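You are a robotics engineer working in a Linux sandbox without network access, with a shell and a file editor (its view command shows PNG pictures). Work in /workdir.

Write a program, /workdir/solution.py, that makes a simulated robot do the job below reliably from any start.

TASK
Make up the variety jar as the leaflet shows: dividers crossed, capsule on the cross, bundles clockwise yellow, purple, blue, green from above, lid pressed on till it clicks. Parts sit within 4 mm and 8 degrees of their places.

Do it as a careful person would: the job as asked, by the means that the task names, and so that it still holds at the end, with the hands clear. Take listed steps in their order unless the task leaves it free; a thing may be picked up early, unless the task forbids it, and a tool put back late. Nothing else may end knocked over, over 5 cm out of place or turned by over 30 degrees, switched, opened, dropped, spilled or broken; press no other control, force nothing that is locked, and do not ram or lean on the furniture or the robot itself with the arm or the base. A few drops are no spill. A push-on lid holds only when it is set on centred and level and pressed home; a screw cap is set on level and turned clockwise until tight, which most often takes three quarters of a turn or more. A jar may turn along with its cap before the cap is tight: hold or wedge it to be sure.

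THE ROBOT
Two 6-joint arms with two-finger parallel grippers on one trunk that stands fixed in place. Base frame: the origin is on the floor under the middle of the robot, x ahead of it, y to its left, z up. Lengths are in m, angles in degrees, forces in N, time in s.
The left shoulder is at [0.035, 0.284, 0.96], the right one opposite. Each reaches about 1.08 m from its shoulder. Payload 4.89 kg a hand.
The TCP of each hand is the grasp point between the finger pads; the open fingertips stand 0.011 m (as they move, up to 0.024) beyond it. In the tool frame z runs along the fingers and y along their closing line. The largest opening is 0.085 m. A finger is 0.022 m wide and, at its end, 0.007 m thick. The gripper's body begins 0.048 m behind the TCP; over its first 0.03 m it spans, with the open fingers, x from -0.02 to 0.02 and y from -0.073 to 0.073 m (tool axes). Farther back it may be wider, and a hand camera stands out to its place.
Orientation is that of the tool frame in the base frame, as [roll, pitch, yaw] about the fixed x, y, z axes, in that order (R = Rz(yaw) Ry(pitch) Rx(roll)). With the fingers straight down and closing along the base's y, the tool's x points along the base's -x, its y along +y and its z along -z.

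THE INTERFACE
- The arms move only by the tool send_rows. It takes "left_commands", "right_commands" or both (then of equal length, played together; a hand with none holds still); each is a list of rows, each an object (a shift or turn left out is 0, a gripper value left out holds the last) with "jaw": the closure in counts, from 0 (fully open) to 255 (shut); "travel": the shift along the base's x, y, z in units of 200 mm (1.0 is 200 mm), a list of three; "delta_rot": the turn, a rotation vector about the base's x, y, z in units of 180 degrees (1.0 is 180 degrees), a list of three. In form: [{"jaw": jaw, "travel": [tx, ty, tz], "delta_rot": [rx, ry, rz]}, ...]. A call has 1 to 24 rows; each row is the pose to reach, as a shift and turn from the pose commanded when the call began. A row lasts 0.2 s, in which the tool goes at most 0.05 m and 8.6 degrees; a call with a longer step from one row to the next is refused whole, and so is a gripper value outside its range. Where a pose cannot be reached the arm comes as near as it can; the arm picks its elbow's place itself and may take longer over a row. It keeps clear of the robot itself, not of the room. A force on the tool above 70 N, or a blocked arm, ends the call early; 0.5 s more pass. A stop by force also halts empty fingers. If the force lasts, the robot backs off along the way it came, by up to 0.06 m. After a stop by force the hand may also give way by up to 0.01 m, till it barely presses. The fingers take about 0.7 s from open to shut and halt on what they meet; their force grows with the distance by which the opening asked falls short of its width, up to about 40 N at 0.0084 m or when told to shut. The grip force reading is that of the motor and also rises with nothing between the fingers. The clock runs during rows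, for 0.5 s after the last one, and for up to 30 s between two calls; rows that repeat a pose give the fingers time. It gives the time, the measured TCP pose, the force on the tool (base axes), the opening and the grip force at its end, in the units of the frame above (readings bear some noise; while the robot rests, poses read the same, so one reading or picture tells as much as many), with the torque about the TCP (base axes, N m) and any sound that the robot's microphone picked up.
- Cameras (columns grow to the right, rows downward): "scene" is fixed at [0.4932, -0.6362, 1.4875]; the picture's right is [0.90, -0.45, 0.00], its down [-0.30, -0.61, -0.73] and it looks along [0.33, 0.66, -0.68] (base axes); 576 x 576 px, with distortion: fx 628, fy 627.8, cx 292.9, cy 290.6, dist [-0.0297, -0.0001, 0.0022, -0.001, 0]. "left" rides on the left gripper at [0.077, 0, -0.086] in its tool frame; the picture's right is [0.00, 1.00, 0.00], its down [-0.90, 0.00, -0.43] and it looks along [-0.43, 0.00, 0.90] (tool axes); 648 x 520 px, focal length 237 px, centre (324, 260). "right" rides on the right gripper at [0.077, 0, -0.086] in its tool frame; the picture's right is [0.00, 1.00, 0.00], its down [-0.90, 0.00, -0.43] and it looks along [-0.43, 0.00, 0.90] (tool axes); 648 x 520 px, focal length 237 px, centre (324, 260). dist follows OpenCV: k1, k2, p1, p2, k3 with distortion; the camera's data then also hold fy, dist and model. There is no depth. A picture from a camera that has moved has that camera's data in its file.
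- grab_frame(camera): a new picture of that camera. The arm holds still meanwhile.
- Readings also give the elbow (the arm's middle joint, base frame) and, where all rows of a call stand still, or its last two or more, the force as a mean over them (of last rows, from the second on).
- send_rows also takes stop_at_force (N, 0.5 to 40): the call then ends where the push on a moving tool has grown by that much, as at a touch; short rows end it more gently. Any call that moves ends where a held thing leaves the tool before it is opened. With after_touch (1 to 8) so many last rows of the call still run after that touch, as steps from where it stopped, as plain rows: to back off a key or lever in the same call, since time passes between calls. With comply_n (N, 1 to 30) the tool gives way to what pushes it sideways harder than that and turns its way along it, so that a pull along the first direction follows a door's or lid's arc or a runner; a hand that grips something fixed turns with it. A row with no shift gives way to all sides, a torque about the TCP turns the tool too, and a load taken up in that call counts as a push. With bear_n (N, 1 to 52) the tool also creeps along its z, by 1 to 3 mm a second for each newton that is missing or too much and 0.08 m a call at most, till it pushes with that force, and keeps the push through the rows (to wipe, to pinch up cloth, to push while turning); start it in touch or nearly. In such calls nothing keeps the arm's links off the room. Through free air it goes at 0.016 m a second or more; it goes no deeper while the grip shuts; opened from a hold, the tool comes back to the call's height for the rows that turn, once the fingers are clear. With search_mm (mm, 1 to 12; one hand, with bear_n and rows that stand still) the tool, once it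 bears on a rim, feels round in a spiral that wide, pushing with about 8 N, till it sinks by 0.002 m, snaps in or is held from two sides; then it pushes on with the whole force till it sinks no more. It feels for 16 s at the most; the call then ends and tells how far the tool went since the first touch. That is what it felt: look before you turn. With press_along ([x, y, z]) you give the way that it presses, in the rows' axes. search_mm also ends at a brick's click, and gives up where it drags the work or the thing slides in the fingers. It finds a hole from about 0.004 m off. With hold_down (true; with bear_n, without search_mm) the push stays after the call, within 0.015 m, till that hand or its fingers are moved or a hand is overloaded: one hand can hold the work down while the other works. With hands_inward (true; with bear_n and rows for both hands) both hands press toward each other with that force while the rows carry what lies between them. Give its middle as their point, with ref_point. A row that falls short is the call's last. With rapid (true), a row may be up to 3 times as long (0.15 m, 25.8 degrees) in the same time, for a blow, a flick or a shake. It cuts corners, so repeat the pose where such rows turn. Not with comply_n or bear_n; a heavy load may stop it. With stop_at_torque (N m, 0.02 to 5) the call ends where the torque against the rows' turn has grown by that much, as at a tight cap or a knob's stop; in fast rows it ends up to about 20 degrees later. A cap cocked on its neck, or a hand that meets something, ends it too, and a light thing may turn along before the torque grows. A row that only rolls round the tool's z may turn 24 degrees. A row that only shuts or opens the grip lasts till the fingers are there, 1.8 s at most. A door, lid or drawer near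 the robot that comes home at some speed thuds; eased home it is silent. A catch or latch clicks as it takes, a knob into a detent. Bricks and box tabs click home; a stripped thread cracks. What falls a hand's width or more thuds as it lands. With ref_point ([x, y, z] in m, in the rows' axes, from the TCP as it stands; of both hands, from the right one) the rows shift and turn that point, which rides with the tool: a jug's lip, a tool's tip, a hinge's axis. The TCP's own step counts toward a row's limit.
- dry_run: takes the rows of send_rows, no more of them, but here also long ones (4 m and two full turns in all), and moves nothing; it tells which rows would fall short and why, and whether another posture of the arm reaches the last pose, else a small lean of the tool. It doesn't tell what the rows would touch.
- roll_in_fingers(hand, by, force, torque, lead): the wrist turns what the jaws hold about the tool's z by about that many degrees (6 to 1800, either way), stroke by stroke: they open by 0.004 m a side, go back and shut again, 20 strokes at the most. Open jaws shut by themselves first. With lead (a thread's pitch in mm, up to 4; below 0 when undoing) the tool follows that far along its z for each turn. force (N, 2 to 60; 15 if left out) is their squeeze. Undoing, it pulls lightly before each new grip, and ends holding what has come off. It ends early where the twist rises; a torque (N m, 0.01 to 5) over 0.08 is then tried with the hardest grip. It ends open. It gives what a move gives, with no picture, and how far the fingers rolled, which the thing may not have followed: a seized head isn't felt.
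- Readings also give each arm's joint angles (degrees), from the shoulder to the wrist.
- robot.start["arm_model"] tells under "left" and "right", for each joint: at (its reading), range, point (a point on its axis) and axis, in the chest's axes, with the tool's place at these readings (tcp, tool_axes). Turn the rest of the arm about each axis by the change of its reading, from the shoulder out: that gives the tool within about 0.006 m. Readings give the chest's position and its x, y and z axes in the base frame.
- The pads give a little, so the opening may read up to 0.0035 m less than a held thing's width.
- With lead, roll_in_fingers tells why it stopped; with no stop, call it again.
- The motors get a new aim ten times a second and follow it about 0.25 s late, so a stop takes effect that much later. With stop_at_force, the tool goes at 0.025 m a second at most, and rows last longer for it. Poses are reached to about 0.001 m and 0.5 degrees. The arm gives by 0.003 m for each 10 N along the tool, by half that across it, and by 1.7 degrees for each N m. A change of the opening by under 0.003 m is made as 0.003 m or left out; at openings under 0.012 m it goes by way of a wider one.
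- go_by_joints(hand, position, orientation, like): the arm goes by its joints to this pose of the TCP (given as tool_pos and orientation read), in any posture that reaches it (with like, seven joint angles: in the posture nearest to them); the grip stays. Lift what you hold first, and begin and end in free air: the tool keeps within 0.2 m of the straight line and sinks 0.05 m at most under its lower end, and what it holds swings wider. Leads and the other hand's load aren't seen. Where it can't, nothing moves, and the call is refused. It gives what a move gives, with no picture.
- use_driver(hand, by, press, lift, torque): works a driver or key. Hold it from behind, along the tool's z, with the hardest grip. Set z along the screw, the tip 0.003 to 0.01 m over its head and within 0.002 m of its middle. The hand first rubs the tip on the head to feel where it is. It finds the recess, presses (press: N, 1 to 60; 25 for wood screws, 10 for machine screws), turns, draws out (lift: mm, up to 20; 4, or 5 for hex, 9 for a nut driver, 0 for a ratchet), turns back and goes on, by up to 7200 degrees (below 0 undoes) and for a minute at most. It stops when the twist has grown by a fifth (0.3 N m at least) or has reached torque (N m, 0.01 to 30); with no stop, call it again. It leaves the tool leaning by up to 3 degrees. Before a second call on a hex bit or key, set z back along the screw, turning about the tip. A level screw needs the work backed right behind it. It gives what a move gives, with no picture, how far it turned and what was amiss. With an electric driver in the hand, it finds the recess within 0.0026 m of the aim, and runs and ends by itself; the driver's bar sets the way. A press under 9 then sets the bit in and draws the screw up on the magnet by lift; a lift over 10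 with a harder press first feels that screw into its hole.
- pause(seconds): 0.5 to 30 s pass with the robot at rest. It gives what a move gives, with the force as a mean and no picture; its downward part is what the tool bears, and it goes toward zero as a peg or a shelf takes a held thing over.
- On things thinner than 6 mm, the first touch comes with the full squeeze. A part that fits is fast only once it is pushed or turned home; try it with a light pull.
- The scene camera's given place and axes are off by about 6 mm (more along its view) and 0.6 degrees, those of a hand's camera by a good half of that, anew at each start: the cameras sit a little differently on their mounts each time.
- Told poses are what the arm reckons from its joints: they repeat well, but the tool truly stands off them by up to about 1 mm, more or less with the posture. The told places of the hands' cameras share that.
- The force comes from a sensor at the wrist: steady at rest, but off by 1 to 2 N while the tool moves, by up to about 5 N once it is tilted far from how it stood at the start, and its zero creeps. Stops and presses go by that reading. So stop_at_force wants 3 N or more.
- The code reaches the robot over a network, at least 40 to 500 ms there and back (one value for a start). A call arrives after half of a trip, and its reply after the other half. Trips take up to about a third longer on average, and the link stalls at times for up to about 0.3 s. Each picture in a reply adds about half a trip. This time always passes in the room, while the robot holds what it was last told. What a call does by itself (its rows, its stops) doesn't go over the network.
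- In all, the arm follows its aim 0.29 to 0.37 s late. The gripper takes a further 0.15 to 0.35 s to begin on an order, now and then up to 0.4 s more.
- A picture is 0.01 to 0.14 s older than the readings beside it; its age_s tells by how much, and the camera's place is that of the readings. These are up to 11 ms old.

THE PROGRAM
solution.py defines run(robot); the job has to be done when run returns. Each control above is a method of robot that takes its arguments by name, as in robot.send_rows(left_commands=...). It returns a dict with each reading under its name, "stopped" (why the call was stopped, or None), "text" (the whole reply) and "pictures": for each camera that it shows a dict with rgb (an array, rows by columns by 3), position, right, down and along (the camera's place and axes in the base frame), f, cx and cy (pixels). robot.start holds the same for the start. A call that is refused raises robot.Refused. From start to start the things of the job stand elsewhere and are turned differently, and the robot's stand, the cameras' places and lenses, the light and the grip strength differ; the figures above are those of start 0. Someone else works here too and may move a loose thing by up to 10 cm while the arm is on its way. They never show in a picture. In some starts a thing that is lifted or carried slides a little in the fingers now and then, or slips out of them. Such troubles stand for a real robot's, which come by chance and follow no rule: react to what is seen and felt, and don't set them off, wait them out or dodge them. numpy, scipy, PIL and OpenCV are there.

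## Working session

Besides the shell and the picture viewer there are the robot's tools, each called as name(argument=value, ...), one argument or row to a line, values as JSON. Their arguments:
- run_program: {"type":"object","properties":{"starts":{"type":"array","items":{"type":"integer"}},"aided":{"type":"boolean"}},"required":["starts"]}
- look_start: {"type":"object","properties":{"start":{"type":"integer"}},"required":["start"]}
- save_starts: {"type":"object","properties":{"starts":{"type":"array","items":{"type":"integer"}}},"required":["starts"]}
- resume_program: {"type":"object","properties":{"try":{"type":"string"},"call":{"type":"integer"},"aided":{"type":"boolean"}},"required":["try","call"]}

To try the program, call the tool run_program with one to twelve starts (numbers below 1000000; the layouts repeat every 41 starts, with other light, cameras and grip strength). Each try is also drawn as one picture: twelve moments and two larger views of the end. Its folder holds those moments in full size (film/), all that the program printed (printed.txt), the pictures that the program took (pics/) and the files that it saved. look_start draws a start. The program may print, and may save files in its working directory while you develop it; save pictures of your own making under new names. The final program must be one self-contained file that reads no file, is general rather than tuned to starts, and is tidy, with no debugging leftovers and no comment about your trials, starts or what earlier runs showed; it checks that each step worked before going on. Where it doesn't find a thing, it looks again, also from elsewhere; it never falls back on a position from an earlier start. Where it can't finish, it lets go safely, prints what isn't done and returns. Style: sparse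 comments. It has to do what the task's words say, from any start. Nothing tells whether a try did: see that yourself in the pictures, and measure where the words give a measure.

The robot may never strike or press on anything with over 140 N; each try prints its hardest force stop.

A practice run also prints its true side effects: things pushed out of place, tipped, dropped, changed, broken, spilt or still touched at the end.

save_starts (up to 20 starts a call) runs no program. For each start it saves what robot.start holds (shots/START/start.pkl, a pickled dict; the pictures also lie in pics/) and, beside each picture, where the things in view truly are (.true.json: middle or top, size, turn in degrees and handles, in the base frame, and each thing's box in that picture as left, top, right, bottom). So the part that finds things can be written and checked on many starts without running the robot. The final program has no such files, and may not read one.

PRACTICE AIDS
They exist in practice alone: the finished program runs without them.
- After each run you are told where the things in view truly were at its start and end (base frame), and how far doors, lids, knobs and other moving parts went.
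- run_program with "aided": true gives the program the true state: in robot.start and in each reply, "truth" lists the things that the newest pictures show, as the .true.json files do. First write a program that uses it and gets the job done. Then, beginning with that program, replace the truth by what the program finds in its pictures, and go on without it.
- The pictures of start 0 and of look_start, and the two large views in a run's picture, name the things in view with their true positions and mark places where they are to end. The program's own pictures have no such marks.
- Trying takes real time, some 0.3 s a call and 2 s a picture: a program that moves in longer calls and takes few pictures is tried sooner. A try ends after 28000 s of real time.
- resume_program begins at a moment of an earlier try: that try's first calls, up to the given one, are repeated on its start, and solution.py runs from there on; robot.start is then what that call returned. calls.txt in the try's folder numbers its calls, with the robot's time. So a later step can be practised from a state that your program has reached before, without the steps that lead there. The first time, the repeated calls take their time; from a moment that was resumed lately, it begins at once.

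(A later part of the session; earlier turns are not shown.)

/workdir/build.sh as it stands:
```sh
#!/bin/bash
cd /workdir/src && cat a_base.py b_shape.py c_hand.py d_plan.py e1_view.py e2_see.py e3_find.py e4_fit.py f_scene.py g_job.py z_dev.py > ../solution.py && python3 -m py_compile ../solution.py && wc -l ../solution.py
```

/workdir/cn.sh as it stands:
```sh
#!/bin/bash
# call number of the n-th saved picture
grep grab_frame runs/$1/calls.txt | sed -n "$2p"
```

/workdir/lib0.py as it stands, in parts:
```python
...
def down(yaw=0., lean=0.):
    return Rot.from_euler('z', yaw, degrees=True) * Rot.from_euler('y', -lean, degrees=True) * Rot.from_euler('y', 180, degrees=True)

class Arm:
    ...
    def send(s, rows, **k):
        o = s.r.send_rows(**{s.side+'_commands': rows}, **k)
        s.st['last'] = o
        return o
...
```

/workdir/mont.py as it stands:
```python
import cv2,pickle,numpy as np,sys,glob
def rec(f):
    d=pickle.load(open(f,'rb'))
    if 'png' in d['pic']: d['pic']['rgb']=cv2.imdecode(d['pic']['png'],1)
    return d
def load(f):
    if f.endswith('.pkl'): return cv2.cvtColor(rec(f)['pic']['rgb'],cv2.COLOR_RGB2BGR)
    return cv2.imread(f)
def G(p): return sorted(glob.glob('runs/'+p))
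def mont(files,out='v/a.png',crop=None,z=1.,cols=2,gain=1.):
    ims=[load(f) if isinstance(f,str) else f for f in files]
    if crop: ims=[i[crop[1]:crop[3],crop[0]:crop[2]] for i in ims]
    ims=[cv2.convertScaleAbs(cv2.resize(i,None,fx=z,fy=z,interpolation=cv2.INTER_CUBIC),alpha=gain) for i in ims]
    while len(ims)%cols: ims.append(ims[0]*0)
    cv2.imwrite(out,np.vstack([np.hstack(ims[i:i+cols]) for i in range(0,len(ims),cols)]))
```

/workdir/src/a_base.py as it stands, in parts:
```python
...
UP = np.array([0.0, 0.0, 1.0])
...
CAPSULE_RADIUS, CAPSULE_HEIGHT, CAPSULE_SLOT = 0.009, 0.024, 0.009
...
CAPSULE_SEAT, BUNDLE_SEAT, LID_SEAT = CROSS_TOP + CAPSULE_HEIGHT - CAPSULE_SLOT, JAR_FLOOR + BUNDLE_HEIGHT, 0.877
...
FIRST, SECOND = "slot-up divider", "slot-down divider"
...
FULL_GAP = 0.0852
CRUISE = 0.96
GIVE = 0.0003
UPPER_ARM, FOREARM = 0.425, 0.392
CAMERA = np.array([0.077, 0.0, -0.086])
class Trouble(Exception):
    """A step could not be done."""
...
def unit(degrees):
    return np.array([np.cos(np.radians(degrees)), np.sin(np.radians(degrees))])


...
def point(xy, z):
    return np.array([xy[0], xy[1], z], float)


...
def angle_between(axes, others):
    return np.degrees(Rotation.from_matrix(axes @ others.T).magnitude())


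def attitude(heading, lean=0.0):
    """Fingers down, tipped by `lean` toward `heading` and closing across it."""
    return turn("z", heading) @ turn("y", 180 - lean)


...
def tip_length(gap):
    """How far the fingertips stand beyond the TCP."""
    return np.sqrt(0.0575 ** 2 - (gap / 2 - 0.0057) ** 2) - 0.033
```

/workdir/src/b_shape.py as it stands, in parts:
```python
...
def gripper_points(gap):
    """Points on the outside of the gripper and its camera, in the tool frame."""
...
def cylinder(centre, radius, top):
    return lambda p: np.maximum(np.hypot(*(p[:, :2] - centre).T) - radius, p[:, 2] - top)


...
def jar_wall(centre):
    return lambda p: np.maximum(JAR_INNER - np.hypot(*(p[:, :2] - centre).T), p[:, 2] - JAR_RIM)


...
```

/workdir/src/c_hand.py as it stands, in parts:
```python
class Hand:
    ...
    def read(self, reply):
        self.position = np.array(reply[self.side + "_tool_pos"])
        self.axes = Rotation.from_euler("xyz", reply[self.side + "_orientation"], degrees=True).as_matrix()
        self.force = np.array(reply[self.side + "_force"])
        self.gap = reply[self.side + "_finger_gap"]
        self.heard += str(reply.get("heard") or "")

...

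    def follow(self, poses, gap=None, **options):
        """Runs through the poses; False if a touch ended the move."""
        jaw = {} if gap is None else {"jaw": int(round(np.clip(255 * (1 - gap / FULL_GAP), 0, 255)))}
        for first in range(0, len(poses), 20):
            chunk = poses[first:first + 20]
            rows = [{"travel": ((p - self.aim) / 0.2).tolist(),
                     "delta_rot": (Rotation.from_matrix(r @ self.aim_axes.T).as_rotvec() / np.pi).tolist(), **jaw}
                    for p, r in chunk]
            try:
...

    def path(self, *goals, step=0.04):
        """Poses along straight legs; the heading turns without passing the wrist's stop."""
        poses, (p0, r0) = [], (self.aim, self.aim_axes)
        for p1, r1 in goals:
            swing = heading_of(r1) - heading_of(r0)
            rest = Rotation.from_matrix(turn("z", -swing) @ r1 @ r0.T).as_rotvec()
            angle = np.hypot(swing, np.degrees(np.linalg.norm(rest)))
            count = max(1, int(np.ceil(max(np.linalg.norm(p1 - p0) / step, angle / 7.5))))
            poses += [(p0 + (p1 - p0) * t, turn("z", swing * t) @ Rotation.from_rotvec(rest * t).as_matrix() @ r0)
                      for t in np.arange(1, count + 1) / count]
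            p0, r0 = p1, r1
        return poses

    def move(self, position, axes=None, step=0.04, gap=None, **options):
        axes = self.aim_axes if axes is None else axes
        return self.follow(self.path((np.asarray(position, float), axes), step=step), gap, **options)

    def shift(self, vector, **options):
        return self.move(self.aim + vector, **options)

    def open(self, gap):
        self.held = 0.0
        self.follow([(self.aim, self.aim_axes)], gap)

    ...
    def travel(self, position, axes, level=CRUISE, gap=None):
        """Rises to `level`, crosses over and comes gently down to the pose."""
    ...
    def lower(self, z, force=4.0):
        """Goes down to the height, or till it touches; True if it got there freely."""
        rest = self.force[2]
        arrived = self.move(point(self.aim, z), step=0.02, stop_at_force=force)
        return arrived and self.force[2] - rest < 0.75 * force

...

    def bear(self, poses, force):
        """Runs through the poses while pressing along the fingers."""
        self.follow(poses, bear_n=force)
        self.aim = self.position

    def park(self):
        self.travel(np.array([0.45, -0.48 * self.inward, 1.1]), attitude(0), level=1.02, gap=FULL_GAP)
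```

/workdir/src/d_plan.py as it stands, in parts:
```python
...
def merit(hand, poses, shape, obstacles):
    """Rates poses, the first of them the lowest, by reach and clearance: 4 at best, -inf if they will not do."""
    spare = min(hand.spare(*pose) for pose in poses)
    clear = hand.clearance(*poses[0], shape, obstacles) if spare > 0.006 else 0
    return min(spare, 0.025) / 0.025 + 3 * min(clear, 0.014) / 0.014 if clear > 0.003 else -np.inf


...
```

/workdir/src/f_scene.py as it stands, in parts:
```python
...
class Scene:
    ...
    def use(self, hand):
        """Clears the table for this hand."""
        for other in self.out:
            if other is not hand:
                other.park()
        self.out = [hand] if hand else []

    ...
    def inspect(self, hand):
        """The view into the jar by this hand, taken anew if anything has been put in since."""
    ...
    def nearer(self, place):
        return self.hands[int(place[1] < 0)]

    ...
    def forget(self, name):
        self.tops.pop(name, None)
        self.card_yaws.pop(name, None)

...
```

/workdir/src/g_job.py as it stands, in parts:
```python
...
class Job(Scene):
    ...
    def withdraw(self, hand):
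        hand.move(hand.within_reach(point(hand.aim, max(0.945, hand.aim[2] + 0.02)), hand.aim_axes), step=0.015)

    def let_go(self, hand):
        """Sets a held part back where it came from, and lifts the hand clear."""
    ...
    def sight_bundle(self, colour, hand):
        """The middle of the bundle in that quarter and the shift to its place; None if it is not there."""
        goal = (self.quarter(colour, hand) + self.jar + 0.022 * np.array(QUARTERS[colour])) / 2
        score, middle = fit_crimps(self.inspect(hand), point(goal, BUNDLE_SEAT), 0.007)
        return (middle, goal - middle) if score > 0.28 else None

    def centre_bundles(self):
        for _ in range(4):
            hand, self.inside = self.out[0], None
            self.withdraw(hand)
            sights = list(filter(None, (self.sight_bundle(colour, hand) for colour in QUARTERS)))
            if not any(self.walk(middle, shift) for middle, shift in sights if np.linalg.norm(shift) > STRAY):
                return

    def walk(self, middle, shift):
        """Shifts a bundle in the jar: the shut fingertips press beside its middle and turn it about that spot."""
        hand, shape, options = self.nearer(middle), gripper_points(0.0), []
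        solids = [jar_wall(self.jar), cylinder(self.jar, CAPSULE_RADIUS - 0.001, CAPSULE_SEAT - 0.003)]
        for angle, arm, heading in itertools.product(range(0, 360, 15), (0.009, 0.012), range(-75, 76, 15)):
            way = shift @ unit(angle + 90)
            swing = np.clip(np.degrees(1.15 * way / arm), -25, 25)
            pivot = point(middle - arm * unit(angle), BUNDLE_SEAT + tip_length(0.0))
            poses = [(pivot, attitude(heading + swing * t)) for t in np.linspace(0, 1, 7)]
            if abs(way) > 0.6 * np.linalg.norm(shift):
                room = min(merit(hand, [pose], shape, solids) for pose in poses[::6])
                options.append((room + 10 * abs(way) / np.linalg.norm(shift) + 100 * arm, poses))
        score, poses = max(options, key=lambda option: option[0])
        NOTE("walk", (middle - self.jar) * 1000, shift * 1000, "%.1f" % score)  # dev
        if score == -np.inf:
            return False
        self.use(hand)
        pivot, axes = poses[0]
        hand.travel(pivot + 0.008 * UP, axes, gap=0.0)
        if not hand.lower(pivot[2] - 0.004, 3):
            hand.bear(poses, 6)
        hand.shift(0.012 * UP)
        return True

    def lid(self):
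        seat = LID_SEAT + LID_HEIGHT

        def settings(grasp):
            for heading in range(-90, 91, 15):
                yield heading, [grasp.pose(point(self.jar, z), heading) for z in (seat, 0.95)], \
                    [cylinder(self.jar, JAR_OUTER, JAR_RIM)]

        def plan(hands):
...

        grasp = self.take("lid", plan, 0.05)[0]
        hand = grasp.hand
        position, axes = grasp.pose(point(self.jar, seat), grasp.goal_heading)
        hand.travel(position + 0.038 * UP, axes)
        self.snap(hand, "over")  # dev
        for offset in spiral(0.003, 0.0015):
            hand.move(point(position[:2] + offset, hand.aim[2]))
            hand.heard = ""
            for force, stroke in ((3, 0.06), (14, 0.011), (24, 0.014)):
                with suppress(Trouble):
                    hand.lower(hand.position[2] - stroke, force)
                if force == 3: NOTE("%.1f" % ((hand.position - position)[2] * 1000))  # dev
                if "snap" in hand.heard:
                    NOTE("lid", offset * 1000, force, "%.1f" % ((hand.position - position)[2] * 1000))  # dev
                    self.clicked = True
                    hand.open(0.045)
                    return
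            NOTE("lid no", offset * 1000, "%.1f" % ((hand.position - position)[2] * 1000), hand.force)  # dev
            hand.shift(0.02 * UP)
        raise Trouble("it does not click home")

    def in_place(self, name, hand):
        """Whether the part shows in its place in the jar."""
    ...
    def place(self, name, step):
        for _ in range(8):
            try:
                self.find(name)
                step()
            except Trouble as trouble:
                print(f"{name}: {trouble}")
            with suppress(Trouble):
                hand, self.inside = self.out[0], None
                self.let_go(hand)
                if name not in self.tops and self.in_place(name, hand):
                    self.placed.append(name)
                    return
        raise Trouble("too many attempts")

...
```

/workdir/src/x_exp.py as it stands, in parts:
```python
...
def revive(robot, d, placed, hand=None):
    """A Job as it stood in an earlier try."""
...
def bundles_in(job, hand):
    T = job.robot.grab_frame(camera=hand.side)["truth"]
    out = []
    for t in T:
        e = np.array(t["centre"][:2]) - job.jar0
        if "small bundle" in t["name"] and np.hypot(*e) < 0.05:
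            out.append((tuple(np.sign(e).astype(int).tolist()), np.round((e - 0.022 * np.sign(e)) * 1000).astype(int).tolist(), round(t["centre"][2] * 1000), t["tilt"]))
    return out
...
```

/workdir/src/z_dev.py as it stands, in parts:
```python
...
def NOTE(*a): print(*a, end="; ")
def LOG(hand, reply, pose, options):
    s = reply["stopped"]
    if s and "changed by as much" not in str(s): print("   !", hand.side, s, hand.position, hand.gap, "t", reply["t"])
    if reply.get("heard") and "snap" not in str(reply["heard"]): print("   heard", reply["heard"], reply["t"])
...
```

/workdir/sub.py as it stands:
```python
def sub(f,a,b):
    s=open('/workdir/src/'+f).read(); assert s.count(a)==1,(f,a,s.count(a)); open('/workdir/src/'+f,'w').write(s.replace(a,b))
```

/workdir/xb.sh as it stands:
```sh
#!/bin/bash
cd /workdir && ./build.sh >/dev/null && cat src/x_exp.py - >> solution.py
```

```bash
cd /workdir && python3 - <<'EOF'
from sub import sub
s=open('src/c_hand.py').read()
a=s.index('    def follow('); b=s.index('    def path(')
s=s[:a]+'''    def send(self, poses, gap=None, **options):
        """Sends one call's rows; gives why it was stopped, if it was."""
        jaw = {} if gap is None else {"jaw": int(round(np.clip(255 * (1 - gap / FULL_GAP), 0, 255)))}
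        rows = [{"travel": ((p - self.aim) / 0.2).tolist(),
                 "delta_rot": (Rotation.from_matrix(r @ self.aim_axes.T).as_rotvec() / np.pi).tolist(), **jaw}
                for p, r in poses]
        try:
            reply = self.robot.send_rows(**{self.side + "_commands": rows}, **options)
        except self.robot.Refused as refusal:
            raise Trouble(f"a move was refused: {refusal}") from refusal
        self.read(reply)
        LOG(self, reply, poses[-1], options)  # dev
        (aim, axes), stopped = poses[-1], reply["stopped"]
        if stopped or np.linalg.norm(self.position - aim) > (0.008 if options else 0.003):
            self.aim = self.position
        else:
            self.aim = aim if options else aim + (self.position - aim) / 4
        self.aim_axes = self.axes if angle_between(self.axes, axes) > (0.8 if stopped else 1.5) else axes
        if self.gap < self.held / 2 or "left the tool" in str(stopped):
            self.held = 0.0
            raise Trouble("it slipped out of the fingers")
        return stopped

    def follow(self, poses, gap=None, **options):
        """Runs through the poses; False if a touch ended the move."""
        for first in range(0, len(poses), 20):
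            chunk = poses[first:first + 20]
            if stopped := self.send(chunk, gap, **options):
                if options:
                    return False
                raise Trouble("the arm was stopped: " + stopped)
            if np.linalg.norm(self.position - chunk[-1][0]) > 0.008 or angle_between(self.axes, chunk[-1][1]) > 4:
                self.reserve += 0.004
                raise Trouble("the arm fell short")
        return True

'''+s[b:]
a=s.index('    def bear('); b=s.index('    def park(')
s=s[:a]+'''    def bear(self, poses, force):
        """Runs through the poses while pressing down."""
        self.send(poses, bear_n=force, press_along=[0, 0, -1])
        self.aim = self.position

    def lift_off(self, height):
        """Rises after bearing down; part of the way goes into the arm's give."""
        self.send([(self.aim + part * height * UP, self.aim_axes) for part in (0.5, 1)])
        self.aim = self.position

'''+s[b:]
open('src/c_hand.py','w').write(s)
sub('a_base.py','GIVE = 0.0003\n','')
sub('g_job.py','''            hand.bear(poses, 6)
        hand.shift(0.012 * UP)
''','''            hand.bear(poses, 6)
        hand.lift_off(0.014)
''')
s=open('src/g_job.py').read()
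a=s.index('            hand.heard = ""'); b=s.index('        raise Trouble("it does not click home")')
s=s[:a]+'''            hand.heard = ""
            hand.lower(position[2] - 0.025, 3)
            NOTE("%.1f" % ((hand.position - position)[2] * 1000))  # dev
            for force, rows in ((19, 5), (30, 10)):
                with suppress(Trouble):
                    hand.bear(rows * [(hand.aim, hand.aim_axes)], force)
                self.clicked = "snap" in hand.heard
                if self.clicked:
                    NOTE("lid", offset * 1000, force, "%.1f" % ((hand.position - position)[2] * 1000))  # dev
                    hand.open(0.045)
                    hand.lift_off(0.035)
                    return
            NOTE("lid no", offset * 1000, "%.1f" % ((hand.position - position)[2] * 1000), hand.force)  # dev
            hand.lift_off(0.03)
'''+s[b:]
open('src/g_job.py','w').write(s)
EOF
./build.sh; grep -n "def open" -A4 src/c_hand.py
```

```text
1346 ../solution.py
100:    def open(self, gap):
101-        self.held = 0.0
102-        self.follow([(self.aim, self.aim_axes)], gap)
103-
104-    def grip(self, width):
```

```bash
cd /workdir && python3 - <<'EOF'
from sub import sub
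s=open('src/g_job.py').read()
a=s.index('    def walk('); b=s.index('    def lid(')
s=s[:a]+'''    def walk(self, middle, shift):
        """Shifts a bundle in the jar: the shut fingertips press beside its middle and turn it about that spot."""
        hand, shape, options = self.nearer(middle), gripper_points(0.0), []
        solids = [jar_wall(self.jar), cylinder(self.jar, CAPSULE_RADIUS - 0.001, CAPSULE_SEAT - 0.003)]
        for lean in (0, 5, 10, 15, 20):
            touch = np.array([0.011 * (lean > 0), 0, tip_length(0.0)])
            for angle, arm, heading in itertools.product(range(0, 360, 15), (0.009, 0.012), range(-75, 76, 15)):
                way = shift @ unit(angle + 90)
                if abs(way) > 0.6 * np.linalg.norm(shift):
                    swing = np.clip(np.degrees(1.15 * way / arm), -25, 25)
                    pivot = point(middle - arm * unit(angle), BUNDLE_SEAT)
                    turns = [attitude(heading + swing * t, lean) for t in np.linspace(0, 1, 7)]
                    poses = [(pivot - axes @ touch, axes) for axes in turns]
                    room = min(merit(hand, [pose], shape, solids) for pose in poses[::6])
                    options.append((room + 10 * abs(way) / np.linalg.norm(shift) + 100 * arm, poses))
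            score, poses = max(options, key=lambda option: option[0])
            if score > -np.inf:
                break
        else:
            return False
        NOTE("walk", (middle - self.jar) * 1000, shift * 1000, "%.1f" % score, lean)  # dev
        self.use(hand)
        position, axes = poses[0]
        hand.travel(position + 0.008 * UP, axes, gap=0.0)
        if not hand.lower(position[2] - 0.004, 3):
            hand.bear(poses, 6)
        hand.lift_off(0.014)
        return True

'''+s[b:]
open('src/g_job.py','w').write(s)
sub('g_job.py','''            except Trouble as trouble:
                print(f"{name}: {trouble}")
            with suppress(Trouble):
                hand, self.inside = self.out[0], None
                self.let_go(hand)
                if name not in self.tops and self.in_place(name, hand):
''','''            except Trouble as trouble:
                print(f"{name}: {trouble}")
                if isinstance(trouble, OutOfReach):
                    self.forget(name)
            with suppress(Trouble):
                hand, self.inside = self.out[0], None
                self.let_go(hand)
                if name not in self.tops and self.in_place(name, hand):
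''')
EOF
python3 -c "
import sys; sys.path.insert(0,'.')
from dev import *
print(attitude(0,20)@np.array([0.011,0,0]))"
ls runs/060_start91/*.pkl | sed -n '36,60p' | xargs -n1 basename | tr '\n' ' '; ./cn.sh 060_start91 45;  ./cn.sh 060_start91 46
```

```text
[-0.01  0.   -0.  ]
036_left_inside.pkl 037_right_inside.pkl 038_right_top_purple.pkl 039_right_pre_purple.pkl 040_right_pre_purple.pkl 041_right_grip_purple.pkl 042_right_over.pkl 043_right_inside.pkl 044_right_inside.pkl 045_right_top_blue.pkl 046_right_pre_blue.pkl 047_right_pre_blue.pkl 048_right_grip_blue.pkl 049_right_over.pkl 050_right_inside.pkl 051_right_inside.pkl 052_right_top_green.pkl 053_right_pre_green.pkl 054_right_pre_green.pkl 055_right_grip_green.pkl 056_right_over.pkl 057_right_inside.pkl 058_right_inside.pkl 059_right_top_yellow.pkl 060_right_top_yellow.pkl 142 272.2 s grab_frame
145 276.7 s grab_frame
```

```bash
cd /workdir && ./cn.sh 060_start91 43; ./cn.sh 060_start91 64;./cn.sh 060_start91 65; ./xb.sh <<'EOF'
def run(robot):
    job = revive(robot, "060_start91", [FIRST, SECOND, "capsule"]); job.jar0 = job.jar.copy()
    hand = job.hands[1]; job.out = [hand]
    job.inspect(hand)
    print(bundles_in(job, hand))
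    job.centre_bundles()
    job.inside = None; job.inspect(job.out[0])
    print(bundles_in(job, job.out[0]))
EOF
```

```text
137 254.8 s grab_frame
205 390.6 s grab_frame
214 406.1 s grab_frame
```

resume_program(
  try="060_start91",
  call=137,
  aided=true,
)

```text
start 91: the program ran to its end; ended at 375 s after 39 calls; force stops 0; side effects: none; picture: runs/065_start91/film.png
truly, at the start (base frame, m): slotted divider middle [0.905, 0.154, 0.798], turned -79.0 degrees; slotted divider middle [0.964, 0.165, 0.798], turned -79.0 degrees; drying capsule middle [0.819, 0.252, 0.752], turned 138.0 degrees; small bundle middle [0.95, -0.41, 0.799], turned -97.0 degrees; small bundle middle [0.849, -0.334, 0.799], turned -85.0 degrees; small bundle middle [0.861, -0.423, 0.799], turned -73.0 degrees; small bundle middle [0.938, -0.321, 0.799], turned -61.0 degrees; knobbed copper lid middle [0.967, 0.442, 0.757], turned -169.0 degrees; divider stand middle [0.934, 0.159, 0.755], turned -79.0 degrees; variety jar middle [0.875, -0.02, 0.817], turned -90.0 degrees
truly, at the end (base frame, m): slotted divider middle [0.877, -0.021, 0.8], turned -90.0 degrees; slotted divider middle [0.876, -0.021, 0.8], turned -3.0 degrees; drying capsule middle [0.877, -0.022, 0.854], turned 88.0 degrees; small bundle middle [0.95, -0.41, 0.799], turned -97.0 degrees; small bundle middle [0.849, -0.334, 0.799], turned -85.0 degrees; small bundle middle [0.861, -0.423, 0.799], turned -73.0 degrees; small bundle middle [0.901, 0.0, 0.805], turned 24.0 degrees; knobbed copper lid middle [0.967, 0.442, 0.757], turned -169.0 degrees; variety jar middle [0.875, -0.02, 0.817], turned -90.0 degrees; divider stand middle [0.923, 0.158, 0.755], turned -80.0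 degrees; leaflet middle [1.13, 0.009, 0.873], turned -90.0 degrees
[((1, 1), [3, -3], 805, 0)]
walk [24.685 18.653] [-1.8  2.4] 13.3 10; walk [25.088 18.31 ] [-2.1  2.7] 13.3 10; walk [25.285 20.453] [-2.4  0.6] 11.1 10; walk [25.52  20.443] [-2.7  0.6] 10.9 10; [((1, 1), [4, -2], 805, 0)]
```

resume_program(
  try="060_start91",
  call=214,
  aided=true,
)

```text
start 91: the program ran to its end; ended at 447 s after 17 calls; force stops 0; side effects: none; picture: runs/066_start91/film.png
truly, at the start (base frame, m): slotted divider middle [0.905, 0.154, 0.798], turned -79.0 degrees; slotted divider middle [0.964, 0.165, 0.798], turned -79.0 degrees; drying capsule middle [0.819, 0.252, 0.752], turned 138.0 degrees; small bundle middle [0.95, -0.41, 0.799], turned -97.0 degrees; small bundle middle [0.849, -0.334, 0.799], turned -85.0 degrees; small bundle middle [0.861, -0.423, 0.799], turned -73.0 degrees; small bundle middle [0.938, -0.321, 0.799], turned -61.0 degrees; knobbed copper lid middle [0.967, 0.442, 0.757], turned -169.0 degrees; divider stand middle [0.934, 0.159, 0.755], turned -79.0 degrees; variety jar middle [0.875, -0.02, 0.817], turned -90.0 degrees
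truly, at the end (base frame, m): slotted divider middle [0.876, -0.021, 0.8], turned -90.0 degrees; slotted divider middle [0.876, -0.021, 0.8], turned -1.0 degrees; drying capsule middle [0.876, -0.021, 0.854], turned 88.0 degrees; small bundle middle [0.853, 0.004, 0.805], turned -72.0 degrees; small bundle middle [0.854, -0.042, 0.805], turned -83.0 degrees; small bundle middle [0.898, -0.043, 0.805], turned -66.0 degrees; small bundle middle [0.897, 0.001, 0.805], turned 18.0 degrees; knobbed copper lid middle [0.967, 0.442, 0.757], turned -169.0 degrees; variety jar middle [0.875, -0.02, 0.817], turned -90.0 degrees; leaflet middle [1.13, 0.009, 0.873], turned -90.0 degrees; divider stand middle [0.923, 0.158, 0.755], turned -80.0 degrees; bundle tray middle [0.899, -0.372, 0.748], turned -82.0 degrees
[((-1, 1), [0, 2], 805, 0), ((-1, -1), [1, 0], 805, 0), ((1, -1), [1, -1], 805, 0), ((1, 1), [3, -3], 805, 0)]
walk [24.817 18.731] [-2.1  2.7] 13.3 10; [((-1, 1), [0, 2], 805, 0), ((-1, -1), [1, 0], 805, 0), ((1, -1), [1, -1], 805, 0), ((1, 1), [0, -1], 805, 0)]
```

```bash
cd /workdir && ./xb.sh <<'EOF'
def run(robot):
    job = revive(robot, "060_start91", [FIRST, SECOND, "capsule"]); job.jar0 = job.jar.copy()
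    hand = job.hands[1]; job.out = [hand]
    def see():
        job.withdraw(hand); job.inside = None
        return job.sight_bundle("purple", hand)
    middle, shift = see()
    shape = gripper_points(0.0)
    solids = [jar_wall(job.jar), cylinder(job.jar, CAPSULE_RADIUS - 0.001, CAPSULE_SEAT - 0.003)]
    lean = 10
    touch = np.array([0.011, 0, tip_length(0.0)])
    for heading in (0, 45):
      for angle in range(0, 360, 45):
        arm = 0.011
        way = shift @ unit(angle + 90)
        swing = 15 * np.sign(way)
        pivot = point(middle - arm * unit(angle), BUNDLE_SEAT)
        poses = [(pivot - axes @ touch, axes) for axes in [attitude(heading + swing * t, lean) for t in np.linspace(0, 1, 7)]]
        room = min(merit(hand, [pose], shape, solids) for pose in poses[::6])
        if room == -np.inf:
            print(heading, angle, "no"); continue
        position, axes = poses[0]
        hand.travel(position + 0.008 * UP, axes, gap=0.0)
        free = hand.lower(position[2] - 0.004, 3)
        dz = hand.position[2] - position[2]
        if not free: hand.bear(poses, 6)
        hand.lift_off(0.014)
        new, shift = see()
        d = (new - middle) * 1000 @ np.array([unit(angle + 90) * np.sign(swing), unit(angle)]).T
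        print(heading, angle, swing, free, "dz %.1f" % (dz * 1000), "want 2.9 got", d, (new - job.jar) * 1000)
        middle = new
EOF
```

```text
(no output)
```

resume_program(
  try="060_start91",
  call=137,
  aided=true,
)

```text
start 91: the program ran to its end; ended at 296 s after 19 calls; force stops 0; side effects: none; picture: runs/067_start91/film.png
truly, at the start (base frame, m): slotted divider middle [0.905, 0.154, 0.798], turned -79.0 degrees; slotted divider middle [0.964, 0.165, 0.798], turned -79.0 degrees; drying capsule middle [0.819, 0.252, 0.752], turned 138.0 degrees; small bundle middle [0.95, -0.41, 0.799], turned -97.0 degrees; small bundle middle [0.849, -0.334, 0.799], turned -85.0 degrees; small bundle middle [0.861, -0.423, 0.799], turned -73.0 degrees; small bundle middle [0.938, -0.321, 0.799], turned -61.0 degrees; knobbed copper lid middle [0.967, 0.442, 0.757], turned -169.0 degrees; divider stand middle [0.934, 0.159, 0.755], turned -79.0 degrees; variety jar middle [0.875, -0.02, 0.817], turned -90.0 degrees
truly, at the end (base frame, m): slotted divider middle [0.876, -0.021, 0.8], turned -90.0 degrees; slotted divider middle [0.876, -0.021, 0.8], turned -3.0 degrees; drying capsule middle [0.876, -0.022, 0.854], turned 88.0 degrees; small bundle middle [0.95, -0.41, 0.799], turned -97.0 degrees; small bundle middle [0.849, -0.334, 0.799], turned -85.0 degrees; small bundle middle [0.861, -0.423, 0.799], turned -73.0 degrees; small bundle middle [0.898, 0.001, 0.805], turned 14.0 degrees; knobbed copper lid middle [0.967, 0.442, 0.757], turned -169.0 degrees; variety jar middle [0.875, -0.02, 0.817], turned -90.0 degrees; leaflet middle [1.13, 0.009, 0.873], turned -90.0 degrees; divider stand middle [0.923,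 0.158, 0.755], turned -80.0 degrees; bundle tray middle [0.899, -0.372, 0.748], turned -82.0 degrees
0 0 no
0 45 15.0 False dz -0.6 want 2.9 got [3.043 1.201] [23.376 21.726]
0 90 no
0 135 no
0 180 no
0 225 no
0 270 no
0 315 no
45 0 no
45 45 -15.0 False dz -0.5 want 2.9 got [ 0.424 -0.382] [23.588 21.31 ]
45 90 no
45 135 no
45 180 no
45 225 no
45 270 no
45 315 no
```

```bash
cd /workdir && N=$(ls runs/060_start93/*.pkl | grep -n "top_blue" | head -1 | cut -d: -f1); ./cn.sh 060_start93 $((N-1)); sed -i 's/060_start91/060_start93/; s/for heading in (0, 45):/for heading in (0, 45, -45):/' solution.py; sed -i 's/        d = (new - middle)/        yaw = [t["yaw"] for t in robot.grab_frame(camera=hand.side)["truth"] if "small b" in t["name"] and np.linalg.norm(t["centre"][:2] - job.jar) < 0.05]\n        d = (new - middle)/; s/print(heading, angle, swing, free,/print(heading, angle, swing, yaw,/' solution.py; tail -12 solution.py
```

```text
163 365.0 s grab_frame
            print(heading, angle, "no"); continue
        position, axes = poses[0]
        hand.travel(position + 0.008 * UP, axes, gap=0.0)
        free = hand.lower(position[2] - 0.004, 3)
        dz = hand.position[2] - position[2]
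        if not free: hand.bear(poses, 6)
        hand.lift_off(0.014)
        new, shift = see()
        yaw = [t["yaw"] for t in robot.grab_frame(camera=hand.side)["truth"] if "small b" in t["name"] and np.linalg.norm(t["centre"][:2] - job.jar) < 0.05]
        d = (new - middle) * 1000 @ np.array([unit(angle + 90) * np.sign(swing), unit(angle)]).T
        print(heading, angle, swing, yaw, "dz %.1f" % (dz * 1000), "want 2.9 got", d, (new - job.jar) * 1000)
        middle = new
```

resume_program(
  try="060_start93",
  call=163,
  aided=true,
)

```text
start 93: the program ran to its end; ended at 440 s after 39 calls; force stops 0; side effects: none; picture: runs/068_start93/film.png
truly, at the start (base frame, m): slotted divider middle [0.812, 0.202, 0.798], turned -78.0 degrees; slotted divider middle [0.87, 0.214, 0.798], turned -78.0 degrees; drying capsule middle [0.88, -0.022, 0.752], turned 135.0 degrees; small bundle middle [0.773, -0.306, 0.799], turned -101.0 degrees; small bundle middle [0.677, -0.222, 0.799], turned -89.0 degrees; small bundle middle [0.683, -0.312, 0.799], turned -77.0 degrees; small bundle middle [0.767, -0.216, 0.799], turned -65.0 degrees; knobbed copper lid middle [0.761, 0.369, 0.757], turned 121.0 degrees; bundle tray middle [0.725, -0.264, 0.748], turned -86.0 degrees; variety jar middle [0.775, -0.02, 0.817], turned -90.0 degrees; divider stand middle [0.841, 0.208, 0.755], turned -78.0 degrees
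truly, at the end (base frame, m): slotted divider middle [0.774, -0.021, 0.8], turned 90.0 degrees; slotted divider middle [0.774, -0.021, 0.8], turned 0.0 degrees; drying capsule middle [0.774, -0.021, 0.854], turned 90.0 degrees; small bundle middle [0.773, -0.306, 0.799], turned -101.0 degrees; small bundle middle [0.677, -0.222, 0.799], turned -89.0 degrees; small bundle middle [0.683, -0.312, 0.799], turned -77.0 degrees; small bundle middle [0.795, 0.002, 0.805], turned -80.0 degrees; knobbed copper lid middle [0.761, 0.369, 0.757], turned 121.0 degrees; variety jar middle [0.774, -0.02, 0.817], turned -90.0 degrees; leaflet middle [1.072, 0.036, 0.873], turned -76.0 degrees; bundle tray middle [0.725, -0.264, 0.748], turned -86.0 degrees; divider stand middle [0.837, 0.208, 0.755], turned -77.0 degrees
0 0 no
0 45 15.0 [-51.0] dz -0.6 want 2.9 got [3.056 0.638] [20.2  23.65]
0 90 no
0 135 no
0 180 no
0 225 no
0 270 no
0 315 no
45 0 no
45 45 -15.0 [-58.0] dz -0.4 want 2.9 got [0.984 0.6  ] [21.206 23.606]
45 90 no
45 135 no
45 180 no
45 225 no
45 270 no
45 315 no
-45 0 -15.0 [-72.0] dz -0.4 want 2.9 got [ 2.929 -2.03 ] [19.194 20.394]
-45 45 no
-45 90 -15.0 [-80.0] dz -0.4 want 2.9 got [1.391 0.445] [20.394 20.994]
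-45 135 no
-45 180 no
-45 225 no
-45 270 no
-45 315 no
```

```bash
cd /workdir && python3 - <<'EOF'
from sub import sub
sub('g_job.py','np.degrees(1.15 * way / arm)','np.degrees((1.4 if lean else 1.15) * way / arm)')
EOF
./build.sh
```

```text
1353 ../solution.py
```

run_program(
  starts=[97,98,99,100,101,123,124,125,126,127,128,129],
  aided=true,
)

```text
start 97: the program ran to its end; ended at 649 s after 265 calls; force stops 0; side effects: none; picture: runs/069_start97/film.png
truly, at the start (base frame, m): slotted divider middle [0.861, 0.347, 0.798], turned -107.0 degrees; slotted divider middle [0.918, 0.33, 0.798], turned -107.0 degrees; drying capsule middle [0.79, 0.291, 0.752], turned -118.0 degrees; small bundle middle [0.859, -0.254, 0.799], turned -108.0 degrees; small bundle middle [0.773, -0.159, 0.799], turned -96.0 degrees; small bundle middle [0.769, -0.249, 0.799], turned -84.0 degrees; small bundle middle [0.863, -0.164, 0.799], turned -72.0 degrees; knobbed copper lid middle [0.827, 0.658, 0.757], turned 15.0 degrees; bundle tray middle [0.816, -0.207, 0.748], turned -93.0 degrees; variety jar middle [0.775, 0.13, 0.817], turned -90.0 degrees; divider stand middle [0.889, 0.339, 0.755], turned -107.0 degrees
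truly, at the end (base frame, m): slotted divider middle [0.776, 0.129, 0.8], turned -90.0 degrees; slotted divider middle [0.776, 0.129, 0.8], turned 180.0 degrees; small bundle middle [0.754, 0.152, 0.805], turned -70.0 degrees; small bundle middle [0.753, 0.107, 0.805], turned -57.0 degrees; small bundle middle [0.797, 0.109, 0.805], turned -61.0 degrees; knobbed copper lid middle [0.775, 0.129, 0.894], turned 15.0 degrees
mesh 3; peck 0 [0. 0.] slide 2 sunk 11.0; walk [ 21.648 -24.498] [0.6 2.4] 13.2 0; walk [-23.924 -21.374] [ 2.1 -0.9] 13.1 0; 1.7; lid [0. 0.] 19 0.1;

start 98: the program ran to its end; ended at 518 s after 255 calls; force stops 0; side effects: none; picture: runs/069_start98/film.png
truly, at the start (base frame, m): slotted divider middle [0.719, 0.214, 0.798], turned -68.0 degrees; slotted divider middle [0.775, 0.236, 0.798], turned -68.0 degrees; drying capsule middle [0.711, 0.066, 0.752], turned 142.0 degrees; small bundle middle [0.829, -0.332, 0.799], turned -102.0 degrees; small bundle middle [0.735, -0.247, 0.799], turned -90.0 degrees; small bundle middle [0.739, -0.337, 0.799], turned -78.0 degrees; small bundle middle [0.825, -0.243, 0.799], turned -66.0 degrees; knobbed copper lid middle [0.775, 0.549, 0.757], turned -171.0 degrees; divider stand middle [0.747, 0.225, 0.755], turned -68.0 degrees; variety jar middle [0.825, 0.08, 0.817], turned -90.0 degrees; bundle tray middle [0.782, -0.29, 0.748], turned -87.0 degrees
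truly, at the end (base frame, m): slotted divider middle [0.827, 0.079, 0.8], turned 89.0 degrees; slotted divider middle [0.826, 0.079, 0.8], turned -1.0 degrees; small bundle middle [0.805, 0.103, 0.805], turned -85.0 degrees; small bundle middle [0.804, 0.057, 0.805], turned -90.0 degrees; small bundle middle [0.847, 0.057, 0.805], turned -50.0 degrees; knobbed copper lid middle [0.825, 0.08, 0.894], turned -171.0 degrees
mesh 4; peck 0 [0. 0.] slide 1 sunk 10.3; walk [26.21  18.696] [-3.   2.4] 13.2 0; 1.7; lid [0. 0.] 19 0.5;

start 99: the program ran to its end; ended at 514 s after 245 calls; force stops 0; side effects: none; picture: runs/069_start99/film.png
truly, at the start (base frame, m): slotted divider middle [0.778, 0.075, 0.798], turned -92.0 degrees; slotted divider middle [0.837, 0.073, 0.798], turned -92.0 degrees; drying capsule middle [0.787, 0.348, 0.752], turned -66.0 degrees; small bundle middle [0.842, -0.439, 0.799], turned -102.0 degrees; small bundle middle [0.748, -0.354, 0.799], turned -90.0 degrees; small bundle middle [0.752, -0.444, 0.799], turned -78.0 degrees; small bundle middle [0.838, -0.349, 0.799], turned -66.0 degrees; knobbed copper lid middle [0.674, 0.243, 0.757], turned 177.0 degrees; bundle tray middle [0.795, -0.396, 0.748], turned -87.0 degrees; variety jar middle [0.775, -0.07, 0.817], turned -90.0 degrees; divider stand middle [0.807, 0.074, 0.755], turned -92.0 degrees
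truly, at the end (base frame, m): slotted divider middle [0.777, -0.069, 0.8], turned -88.0 degrees; slotted divider middle [0.777, -0.069, 0.8], turned -178.0 degrees; small bundle middle [0.754, -0.047, 0.805], turned -101.0 degrees; small bundle middle [0.755, -0.093, 0.805], turned -90.0 degrees; small bundle middle [0.8, -0.09, 0.805], turned -80.0 degrees; knobbed copper lid middle [0.776, -0.07, 0.894], turned 177.0 degrees
mesh 5; peck 0 [0. 0.] slide 2 sunk 10.9; 1.2; lid [0. 0.] 19 -0.2;

start 100: the program ran to its end; ended at 517 s after 246 calls; force stops 0; side effects: none; picture: runs/069_start100/film.png
truly, at the start (base frame, m): slotted divider middle [0.832, 0.222, 0.798], turned -52.0 degrees; slotted divider middle [0.879, 0.258, 0.798], turned -52.0 degrees; drying capsule middle [0.689, 0.141, 0.752], turned 50.0 degrees; small bundle middle [0.869, -0.319, 0.799], turned -105.0 degrees; small bundle middle [0.778, -0.23, 0.799], turned -93.0 degrees; small bundle middle [0.779, -0.32, 0.799], turned -81.0 degrees; small bundle middle [0.868, -0.229, 0.799], turned -69.0 degrees; knobbed copper lid middle [0.903, 0.538, 0.757], turned -112.0 degrees; bundle tray middle [0.824, -0.275, 0.748], turned -90.0 degrees; variety jar middle [0.825, 0.08, 0.817], turned -90.0 degrees
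truly, at the end (base frame, m): slotted divider middle [0.829, 0.08, 0.8], turned 91.0 degrees; slotted divider middle [0.828, 0.08, 0.8], turned 2.0 degrees; small bundle middle [0.804, 0.103, 0.805], turned -100.0 degrees; small bundle middle [0.807, 0.058, 0.805], turned -94.0 degrees; small bundle middle [0.851, 0.057, 0.805], turned -47.0 degrees; small bundle middle [0.85, 0.102, 0.805], turned -39.0 degrees; knobbed copper lid middle [0.827, 0.08, 0.894], turned -112.0 degrees
mesh 3; peck 0 [0. 0.] slide 1 sunk 10.7; walk [-20.474  18.922] [-1.5  2.7] 13.1 0; 1.1; lid [0. 0.] 19 0.0;

start 101: the program ran to its end; ended at 685 s after 272 calls; force stops 0; side effects: none; picture: runs/069_start101/film.png
truly, at the start (base frame, m): slotted divider middle [0.832, 0.372, 0.798], turned -111.0 degrees; slotted divider middle [0.888, 0.351, 0.798], turned -111.0 degrees; drying capsule middle [0.914, 0.074, 0.752], turned 32.0 degrees; small bundle middle [0.935, -0.319, 0.799], turned -73.0 degrees; small bundle middle [0.811, -0.291, 0.799], turned -61.0 degrees; small bundle middle [0.859, -0.367, 0.799], turned -49.0 degrees; small bundle middle [0.887, -0.243, 0.799], turned -37.0 degrees; knobbed copper lid middle [0.694, 0.284, 0.757], turned 155.0 degrees; divider stand middle [0.86, 0.361, 0.755], turned -111.0 degrees; variety jar middle [0.825, 0.08, 0.817], turned -90.0 degrees
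truly, at the end (base frame, m): slotted divider middle [0.825, 0.08, 0.8], turned -92.0 degrees; slotted divider middle [0.825, 0.08, 0.8], turned 178.0 degrees; small bundle middle [0.806, 0.102, 0.805], turned -46.0 degrees; small bundle middle [0.802, 0.057, 0.805], turned -53.0 degrees; small bundle middle [0.846, 0.058, 0.805], turned -30.0 degrees; small bundle middle [0.847, 0.101, 0.805], turned -4.0 degrees; knobbed copper lid middle [0.825, 0.079, 0.894], turned 155.0 degrees
mesh 3; left -20 5 29 0.0075 0.018; peck 0 [0. 0.] slide 1 sunk 10.2; straighten -3.0; walk [-20.334  25.907] [-1.2 -3.3] 13.2 0; 1.1; lid [0. 0.] 19 -0.3;

start 123: the program ran to its end; ended at 621 s after 267 calls; force stops 0; side effects: none; picture: runs/069_start123/film.png
truly, at the start (base frame, m): slotted divider middle [0.807, 0.26, 0.798], turned -68.0 degrees; slotted divider middle [0.862, 0.282, 0.798], turned -68.0 degrees; drying capsule middle [0.799, -0.052, 0.752], turned 126.0 degrees; small bundle middle [0.85, -0.297, 0.799], turned -73.0 degrees; small bundle middle [0.726, -0.267, 0.799], turned -61.0 degrees; small bundle middle [0.773, -0.344, 0.799], turned -49.0 degrees; small bundle middle [0.803, -0.22, 0.799], turned -37.0 degrees; knobbed copper lid middle [0.754, 0.448, 0.757], turned 8.0 degrees; bundle tray middle [0.788, -0.282, 0.748], turned -58.0 degrees; divider stand middle [0.835, 0.271, 0.755], turned -68.0 degrees; variety jar middle [0.775, 0.03, 0.817], turned -90.0 degrees
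truly, at the end (base frame, m): slotted divider middle [0.775, 0.03, 0.8], turned 90.0 degrees; slotted divider middle [0.775, 0.03, 0.8], turned 0.0 degrees; small bundle middle [0.752, 0.052, 0.805], turned -79.0 degrees; small bundle middle [0.753, 0.008, 0.805], turned -54.0 degrees; small bundle middle [0.798, 0.008, 0.805], turned -52.0 degrees; knobbed copper lid middle [0.775, 0.03, 0.894], turned 8.0 degrees
mesh 5; right 105 20 0 -0.0075 0.0179; peck 0 [0. 0.] slide 2 sunk 11.2; 1.1; lid [0. 0.] 19 -0.2;

start 124: the program ran to its end; ended at 531 s after 247 calls; force stops 0; side effects: none; picture: runs/069_start124/film.png
truly, at the start (base frame, m): slotted divider middle [0.718, 0.231, 0.798], turned -83.0 degrees; slotted divider middle [0.777, 0.238, 0.798], turned -83.0 degrees; drying capsule middle [0.903, 0.146, 0.752], turned 129.0 degrees; small bundle middle [0.906, -0.332, 0.799], turned -100.0 degrees; small bundle middle [0.808, -0.25, 0.799], turned -88.0 degrees; small bundle middle [0.816, -0.34, 0.799], turned -76.0 degrees; small bundle middle [0.898, -0.243, 0.799], turned -64.0 degrees; knobbed copper lid middle [0.766, 0.54, 0.757], turned -173.0 degrees; divider stand middle [0.747, 0.234, 0.755], turned -83.0 degrees; variety jar middle [0.775, 0.08, 0.817], turned -90.0 degrees
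truly, at the end (base frame, m): slotted divider middle [0.774, 0.079, 0.8], turned 90.0 degrees; slotted divider middle [0.774, 0.079, 0.8], turned 0.0 degrees; small bundle middle [0.753, 0.101, 0.805], turned -88.0 degrees; small bundle middle [0.752, 0.055, 0.805], turned -87.0 degrees; small bundle middle [0.797, 0.057, 0.805], turned -81.0 degrees; small bundle middle [0.796, 0.101, 0.805], turned -32.0 degrees; knobbed copper lid middle [0.774, 0.079, 0.894], turned -173.0 degrees
mesh 7; peck 0 [0. 0.] slide 2 sunk 11.0; 1.6; lid [0. 0.] 19 0.4;

start 125: the program ran to its end; ended at 478 s after 244 calls; force stops 0; side effects: none; picture: runs/069_start125/film.png
truly, at the start (base frame, m): slotted divider middle [0.825, 0.289, 0.798], turned -114.0 degrees; slotted divider middle [0.88, 0.265, 0.798], turned -114.0 degrees; drying capsule middle [0.907, 0.021, 0.752], turned 67.0 degrees; small bundle middle [0.838, -0.222, 0.799], turned -79.0 degrees; small bundle middle [0.718, -0.181, 0.799], turned -67.0 degrees; small bundle middle [0.758, -0.262, 0.799], turned -55.0 degrees; small bundle middle [0.798, -0.141, 0.799], turned -43.0 degrees; knobbed copper lid middle [0.686, 0.18, 0.757], turned 73.0 degrees; bundle tray middle [0.778, -0.201, 0.748], turned -64.0 degrees; variety jar middle [0.775, 0.03, 0.817], turned -90.0 degrees
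truly, at the end (base frame, m): slotted divider middle [0.774, 0.031, 0.8], turned -87.0 degrees; slotted divider middle [0.774, 0.03, 0.8], turned -179.0 degrees; small bundle middle [0.752, 0.052, 0.805], turned -79.0 degrees; small bundle middle [0.752, 0.008, 0.805], turned -66.0 degrees; small bundle middle [0.798, 0.01, 0.805], turned -60.0 degrees; knobbed copper lid middle [0.774, 0.03, 0.894], turned 73.0 degrees
mesh 4; peck 0 [0. 0.] slide 0 sunk 9.7; 1.9; lid [0. 0.] 19 -1.7;

start 126: the program ran to its end; ended at 513 s after 241 calls; force stops 0; side effects: none; picture: runs/069_start126/film.png
truly, at the start (base frame, m): slotted divider middle [0.69, 0.347, 0.798], turned -120.0 degrees; slotted divider middle [0.742, 0.317, 0.798], turned -120.0 degrees; drying capsule middle [0.922, -0.037, 0.752], turned -6.0 degrees; small bundle middle [0.932, -0.347, 0.799], turned -95.0 degrees; small bundle middle [0.828, -0.273, 0.799], turned -83.0 degrees; small bundle middle [0.843, -0.362, 0.799], turned -71.0 degrees; small bundle middle [0.917, -0.258, 0.799], turned -59.0 degrees; knobbed copper lid middle [0.914, 0.413, 0.757], turned 89.0 degrees; variety jar middle [0.775, 0.03, 0.817], turned -90.0 degrees; divider stand middle [0.716, 0.332, 0.755], turned -120.0 degrees; bundle tray middle [0.88, -0.31, 0.748], turned -80.0 degrees
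truly, at the end (base frame, m): slotted divider middle [0.776, 0.03, 0.8], turned -90.0 degrees; slotted divider middle [0.776, 0.03, 0.8], turned -179.0 degrees; small bundle middle [0.754, 0.052, 0.805], turned -98.0 degrees; small bundle middle [0.754, 0.008, 0.805], turned -77.0 degrees; small bundle middle [0.799, 0.009, 0.805], turned -73.0 degrees; knobbed copper lid middle [0.775, 0.03, 0.894], turned 89.0 degrees
mesh 3; peck 0 [0. 0.] slide 1 sunk 10.1; 1.0; lid [0. 0.] 19 -0.4;

start 127: the program ran to its end; ended at 509 s after 248 calls; force stops 0; side effects: none; picture: runs/069_start127/film.png
truly, at the start (base frame, m): slotted divider middle [0.794, 0.17, 0.798], turned -72.0 degrees; slotted divider middle [0.851, 0.189, 0.798], turned -72.0 degrees; drying capsule middle [0.676, -0.069, 0.752], turned 3.0 degrees; small bundle middle [0.949, -0.352, 0.799], turned -112.0 degrees; small bundle middle [0.871, -0.252, 0.799], turned -100.0 degrees; small bundle middle [0.859, -0.341, 0.799], turned -88.0 degrees; small bundle middle [0.96, -0.263, 0.799], turned -76.0 degrees; knobbed copper lid middle [0.864, 0.528, 0.757], turned 128.0 degrees; variety jar middle [0.775, 0.03, 0.817], turned -90.0 degrees
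truly, at the end (base frame, m): slotted divider middle [0.777, 0.029, 0.8], turned 90.0 degrees; slotted divider middle [0.777, 0.029, 0.8], turned 0.0 degrees; small bundle middle [0.755, 0.052, 0.805], turned -112.0 degrees; small bundle middle [0.755, 0.006, 0.805], turned -101.0 degrees; small bundle middle [0.801, 0.007, 0.805], turned -76.0 degrees; knobbed copper lid middle [0.777, 0.029, 0.894], turned 128.0 degrees
mesh 5; peck 0 [0. 0.] slide 0 sunk 9.4; 0.9; lid [0. 0.] 19 -1.4;

start 128: the program ran to its end; ended at 486 s after 253 calls; force stops 0; side effects: none; picture: runs/069_start128/film.png
truly, at the start (base frame, m): slotted divider middle [0.696, 0.285, 0.798], turned -86.0 degrees; slotted divider middle [0.756, 0.289, 0.798], turned -86.0 degrees; drying capsule middle [0.724, 0.158, 0.752], turned 40.0 degrees; small bundle middle [0.808, -0.409, 0.799], turned -104.0 degrees; small bundle middle [0.716, -0.321, 0.799], turned -92.0 degrees; small bundle middle [0.718, -0.411, 0.799], turned -80.0 degrees; small bundle middle [0.806, -0.319, 0.799], turned -68.0 degrees; knobbed copper lid middle [0.705, 0.542, 0.757], turned 148.0 degrees; divider stand middle [0.726, 0.287, 0.755], turned -86.0 degrees; variety jar middle [0.775, 0.03, 0.817], turned -90.0 degrees; bundle tray middle [0.762, -0.365, 0.748], turned -89.0 degrees
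truly, at the end (base frame, m): slotted divider middle [0.778, 0.031, 0.8], turned 90.0 degrees; slotted divider middle [0.778, 0.031, 0.8], turned 0.0 degrees; small bundle middle [0.756, 0.053, 0.805], turned -98.0 degrees; small bundle middle [0.755, 0.009, 0.805], turned -93.0 degrees; small bundle middle [0.8, 0.009, 0.805], turned -76.0 degrees; knobbed copper lid middle [0.777, 0.03, 0.894], turned 145.0 degrees
mesh 4; peck 0 [0. 0.] slide 3 sunk 11.1; lid: it has moved
1.4; lid [0. 0.] 19 0.1;

start 129: the program ran to its end; ended at 520 s after 251 calls; force stops 0; side effects: none; picture: runs/069_start129/film.png
truly, at the start (base frame, m): slotted divider middle [0.68, 0.395, 0.798], turned -77.0 degrees; slotted divider middle [0.738, 0.409, 0.798], turned -77.0 degrees; drying capsule middle [0.856, 0.176, 0.752], turned -79.0 degrees; small bundle middle [0.8, -0.221, 0.799], turned -140.0 degrees; small bundle middle [0.778, -0.096, 0.799], turned -128.0 degrees; small bundle middle [0.726, -0.17, 0.799], turned -116.0 degrees; small bundle middle [0.851, -0.147, 0.799], turned -104.0 degrees; knobbed copper lid middle [0.707, 0.574, 0.757], turned 168.0 degrees; divider stand middle [0.709, 0.402, 0.755], turned -77.0 degrees; bundle tray middle [0.789, -0.159, 0.748], turned -125.0 degrees; variety jar middle [0.775, 0.13, 0.817], turned -90.0 degrees
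truly, at the end (base frame, m): slotted divider middle [0.777, 0.13, 0.8], turned 90.0 degrees; slotted divider middle [0.777, 0.13, 0.8], turned 0.0 degrees; small bundle middle [0.754, 0.153, 0.805], turned -113.0 degrees; small bundle middle [0.755, 0.107, 0.805], turned -120.0 degrees; small bundle middle [0.8, 0.107, 0.805], turned -118.0 degrees; knobbed copper lid middle [0.776, 0.129, 0.894], turned 168.0 degrees; divider stand middle [0.711, 0.403, 0.755], turned -77.0 degrees
mesh 4; peck 0 [0. 0.] slide 2 sunk 11.1; 1.3; lid [0. 0.] 30 -14.9;
```

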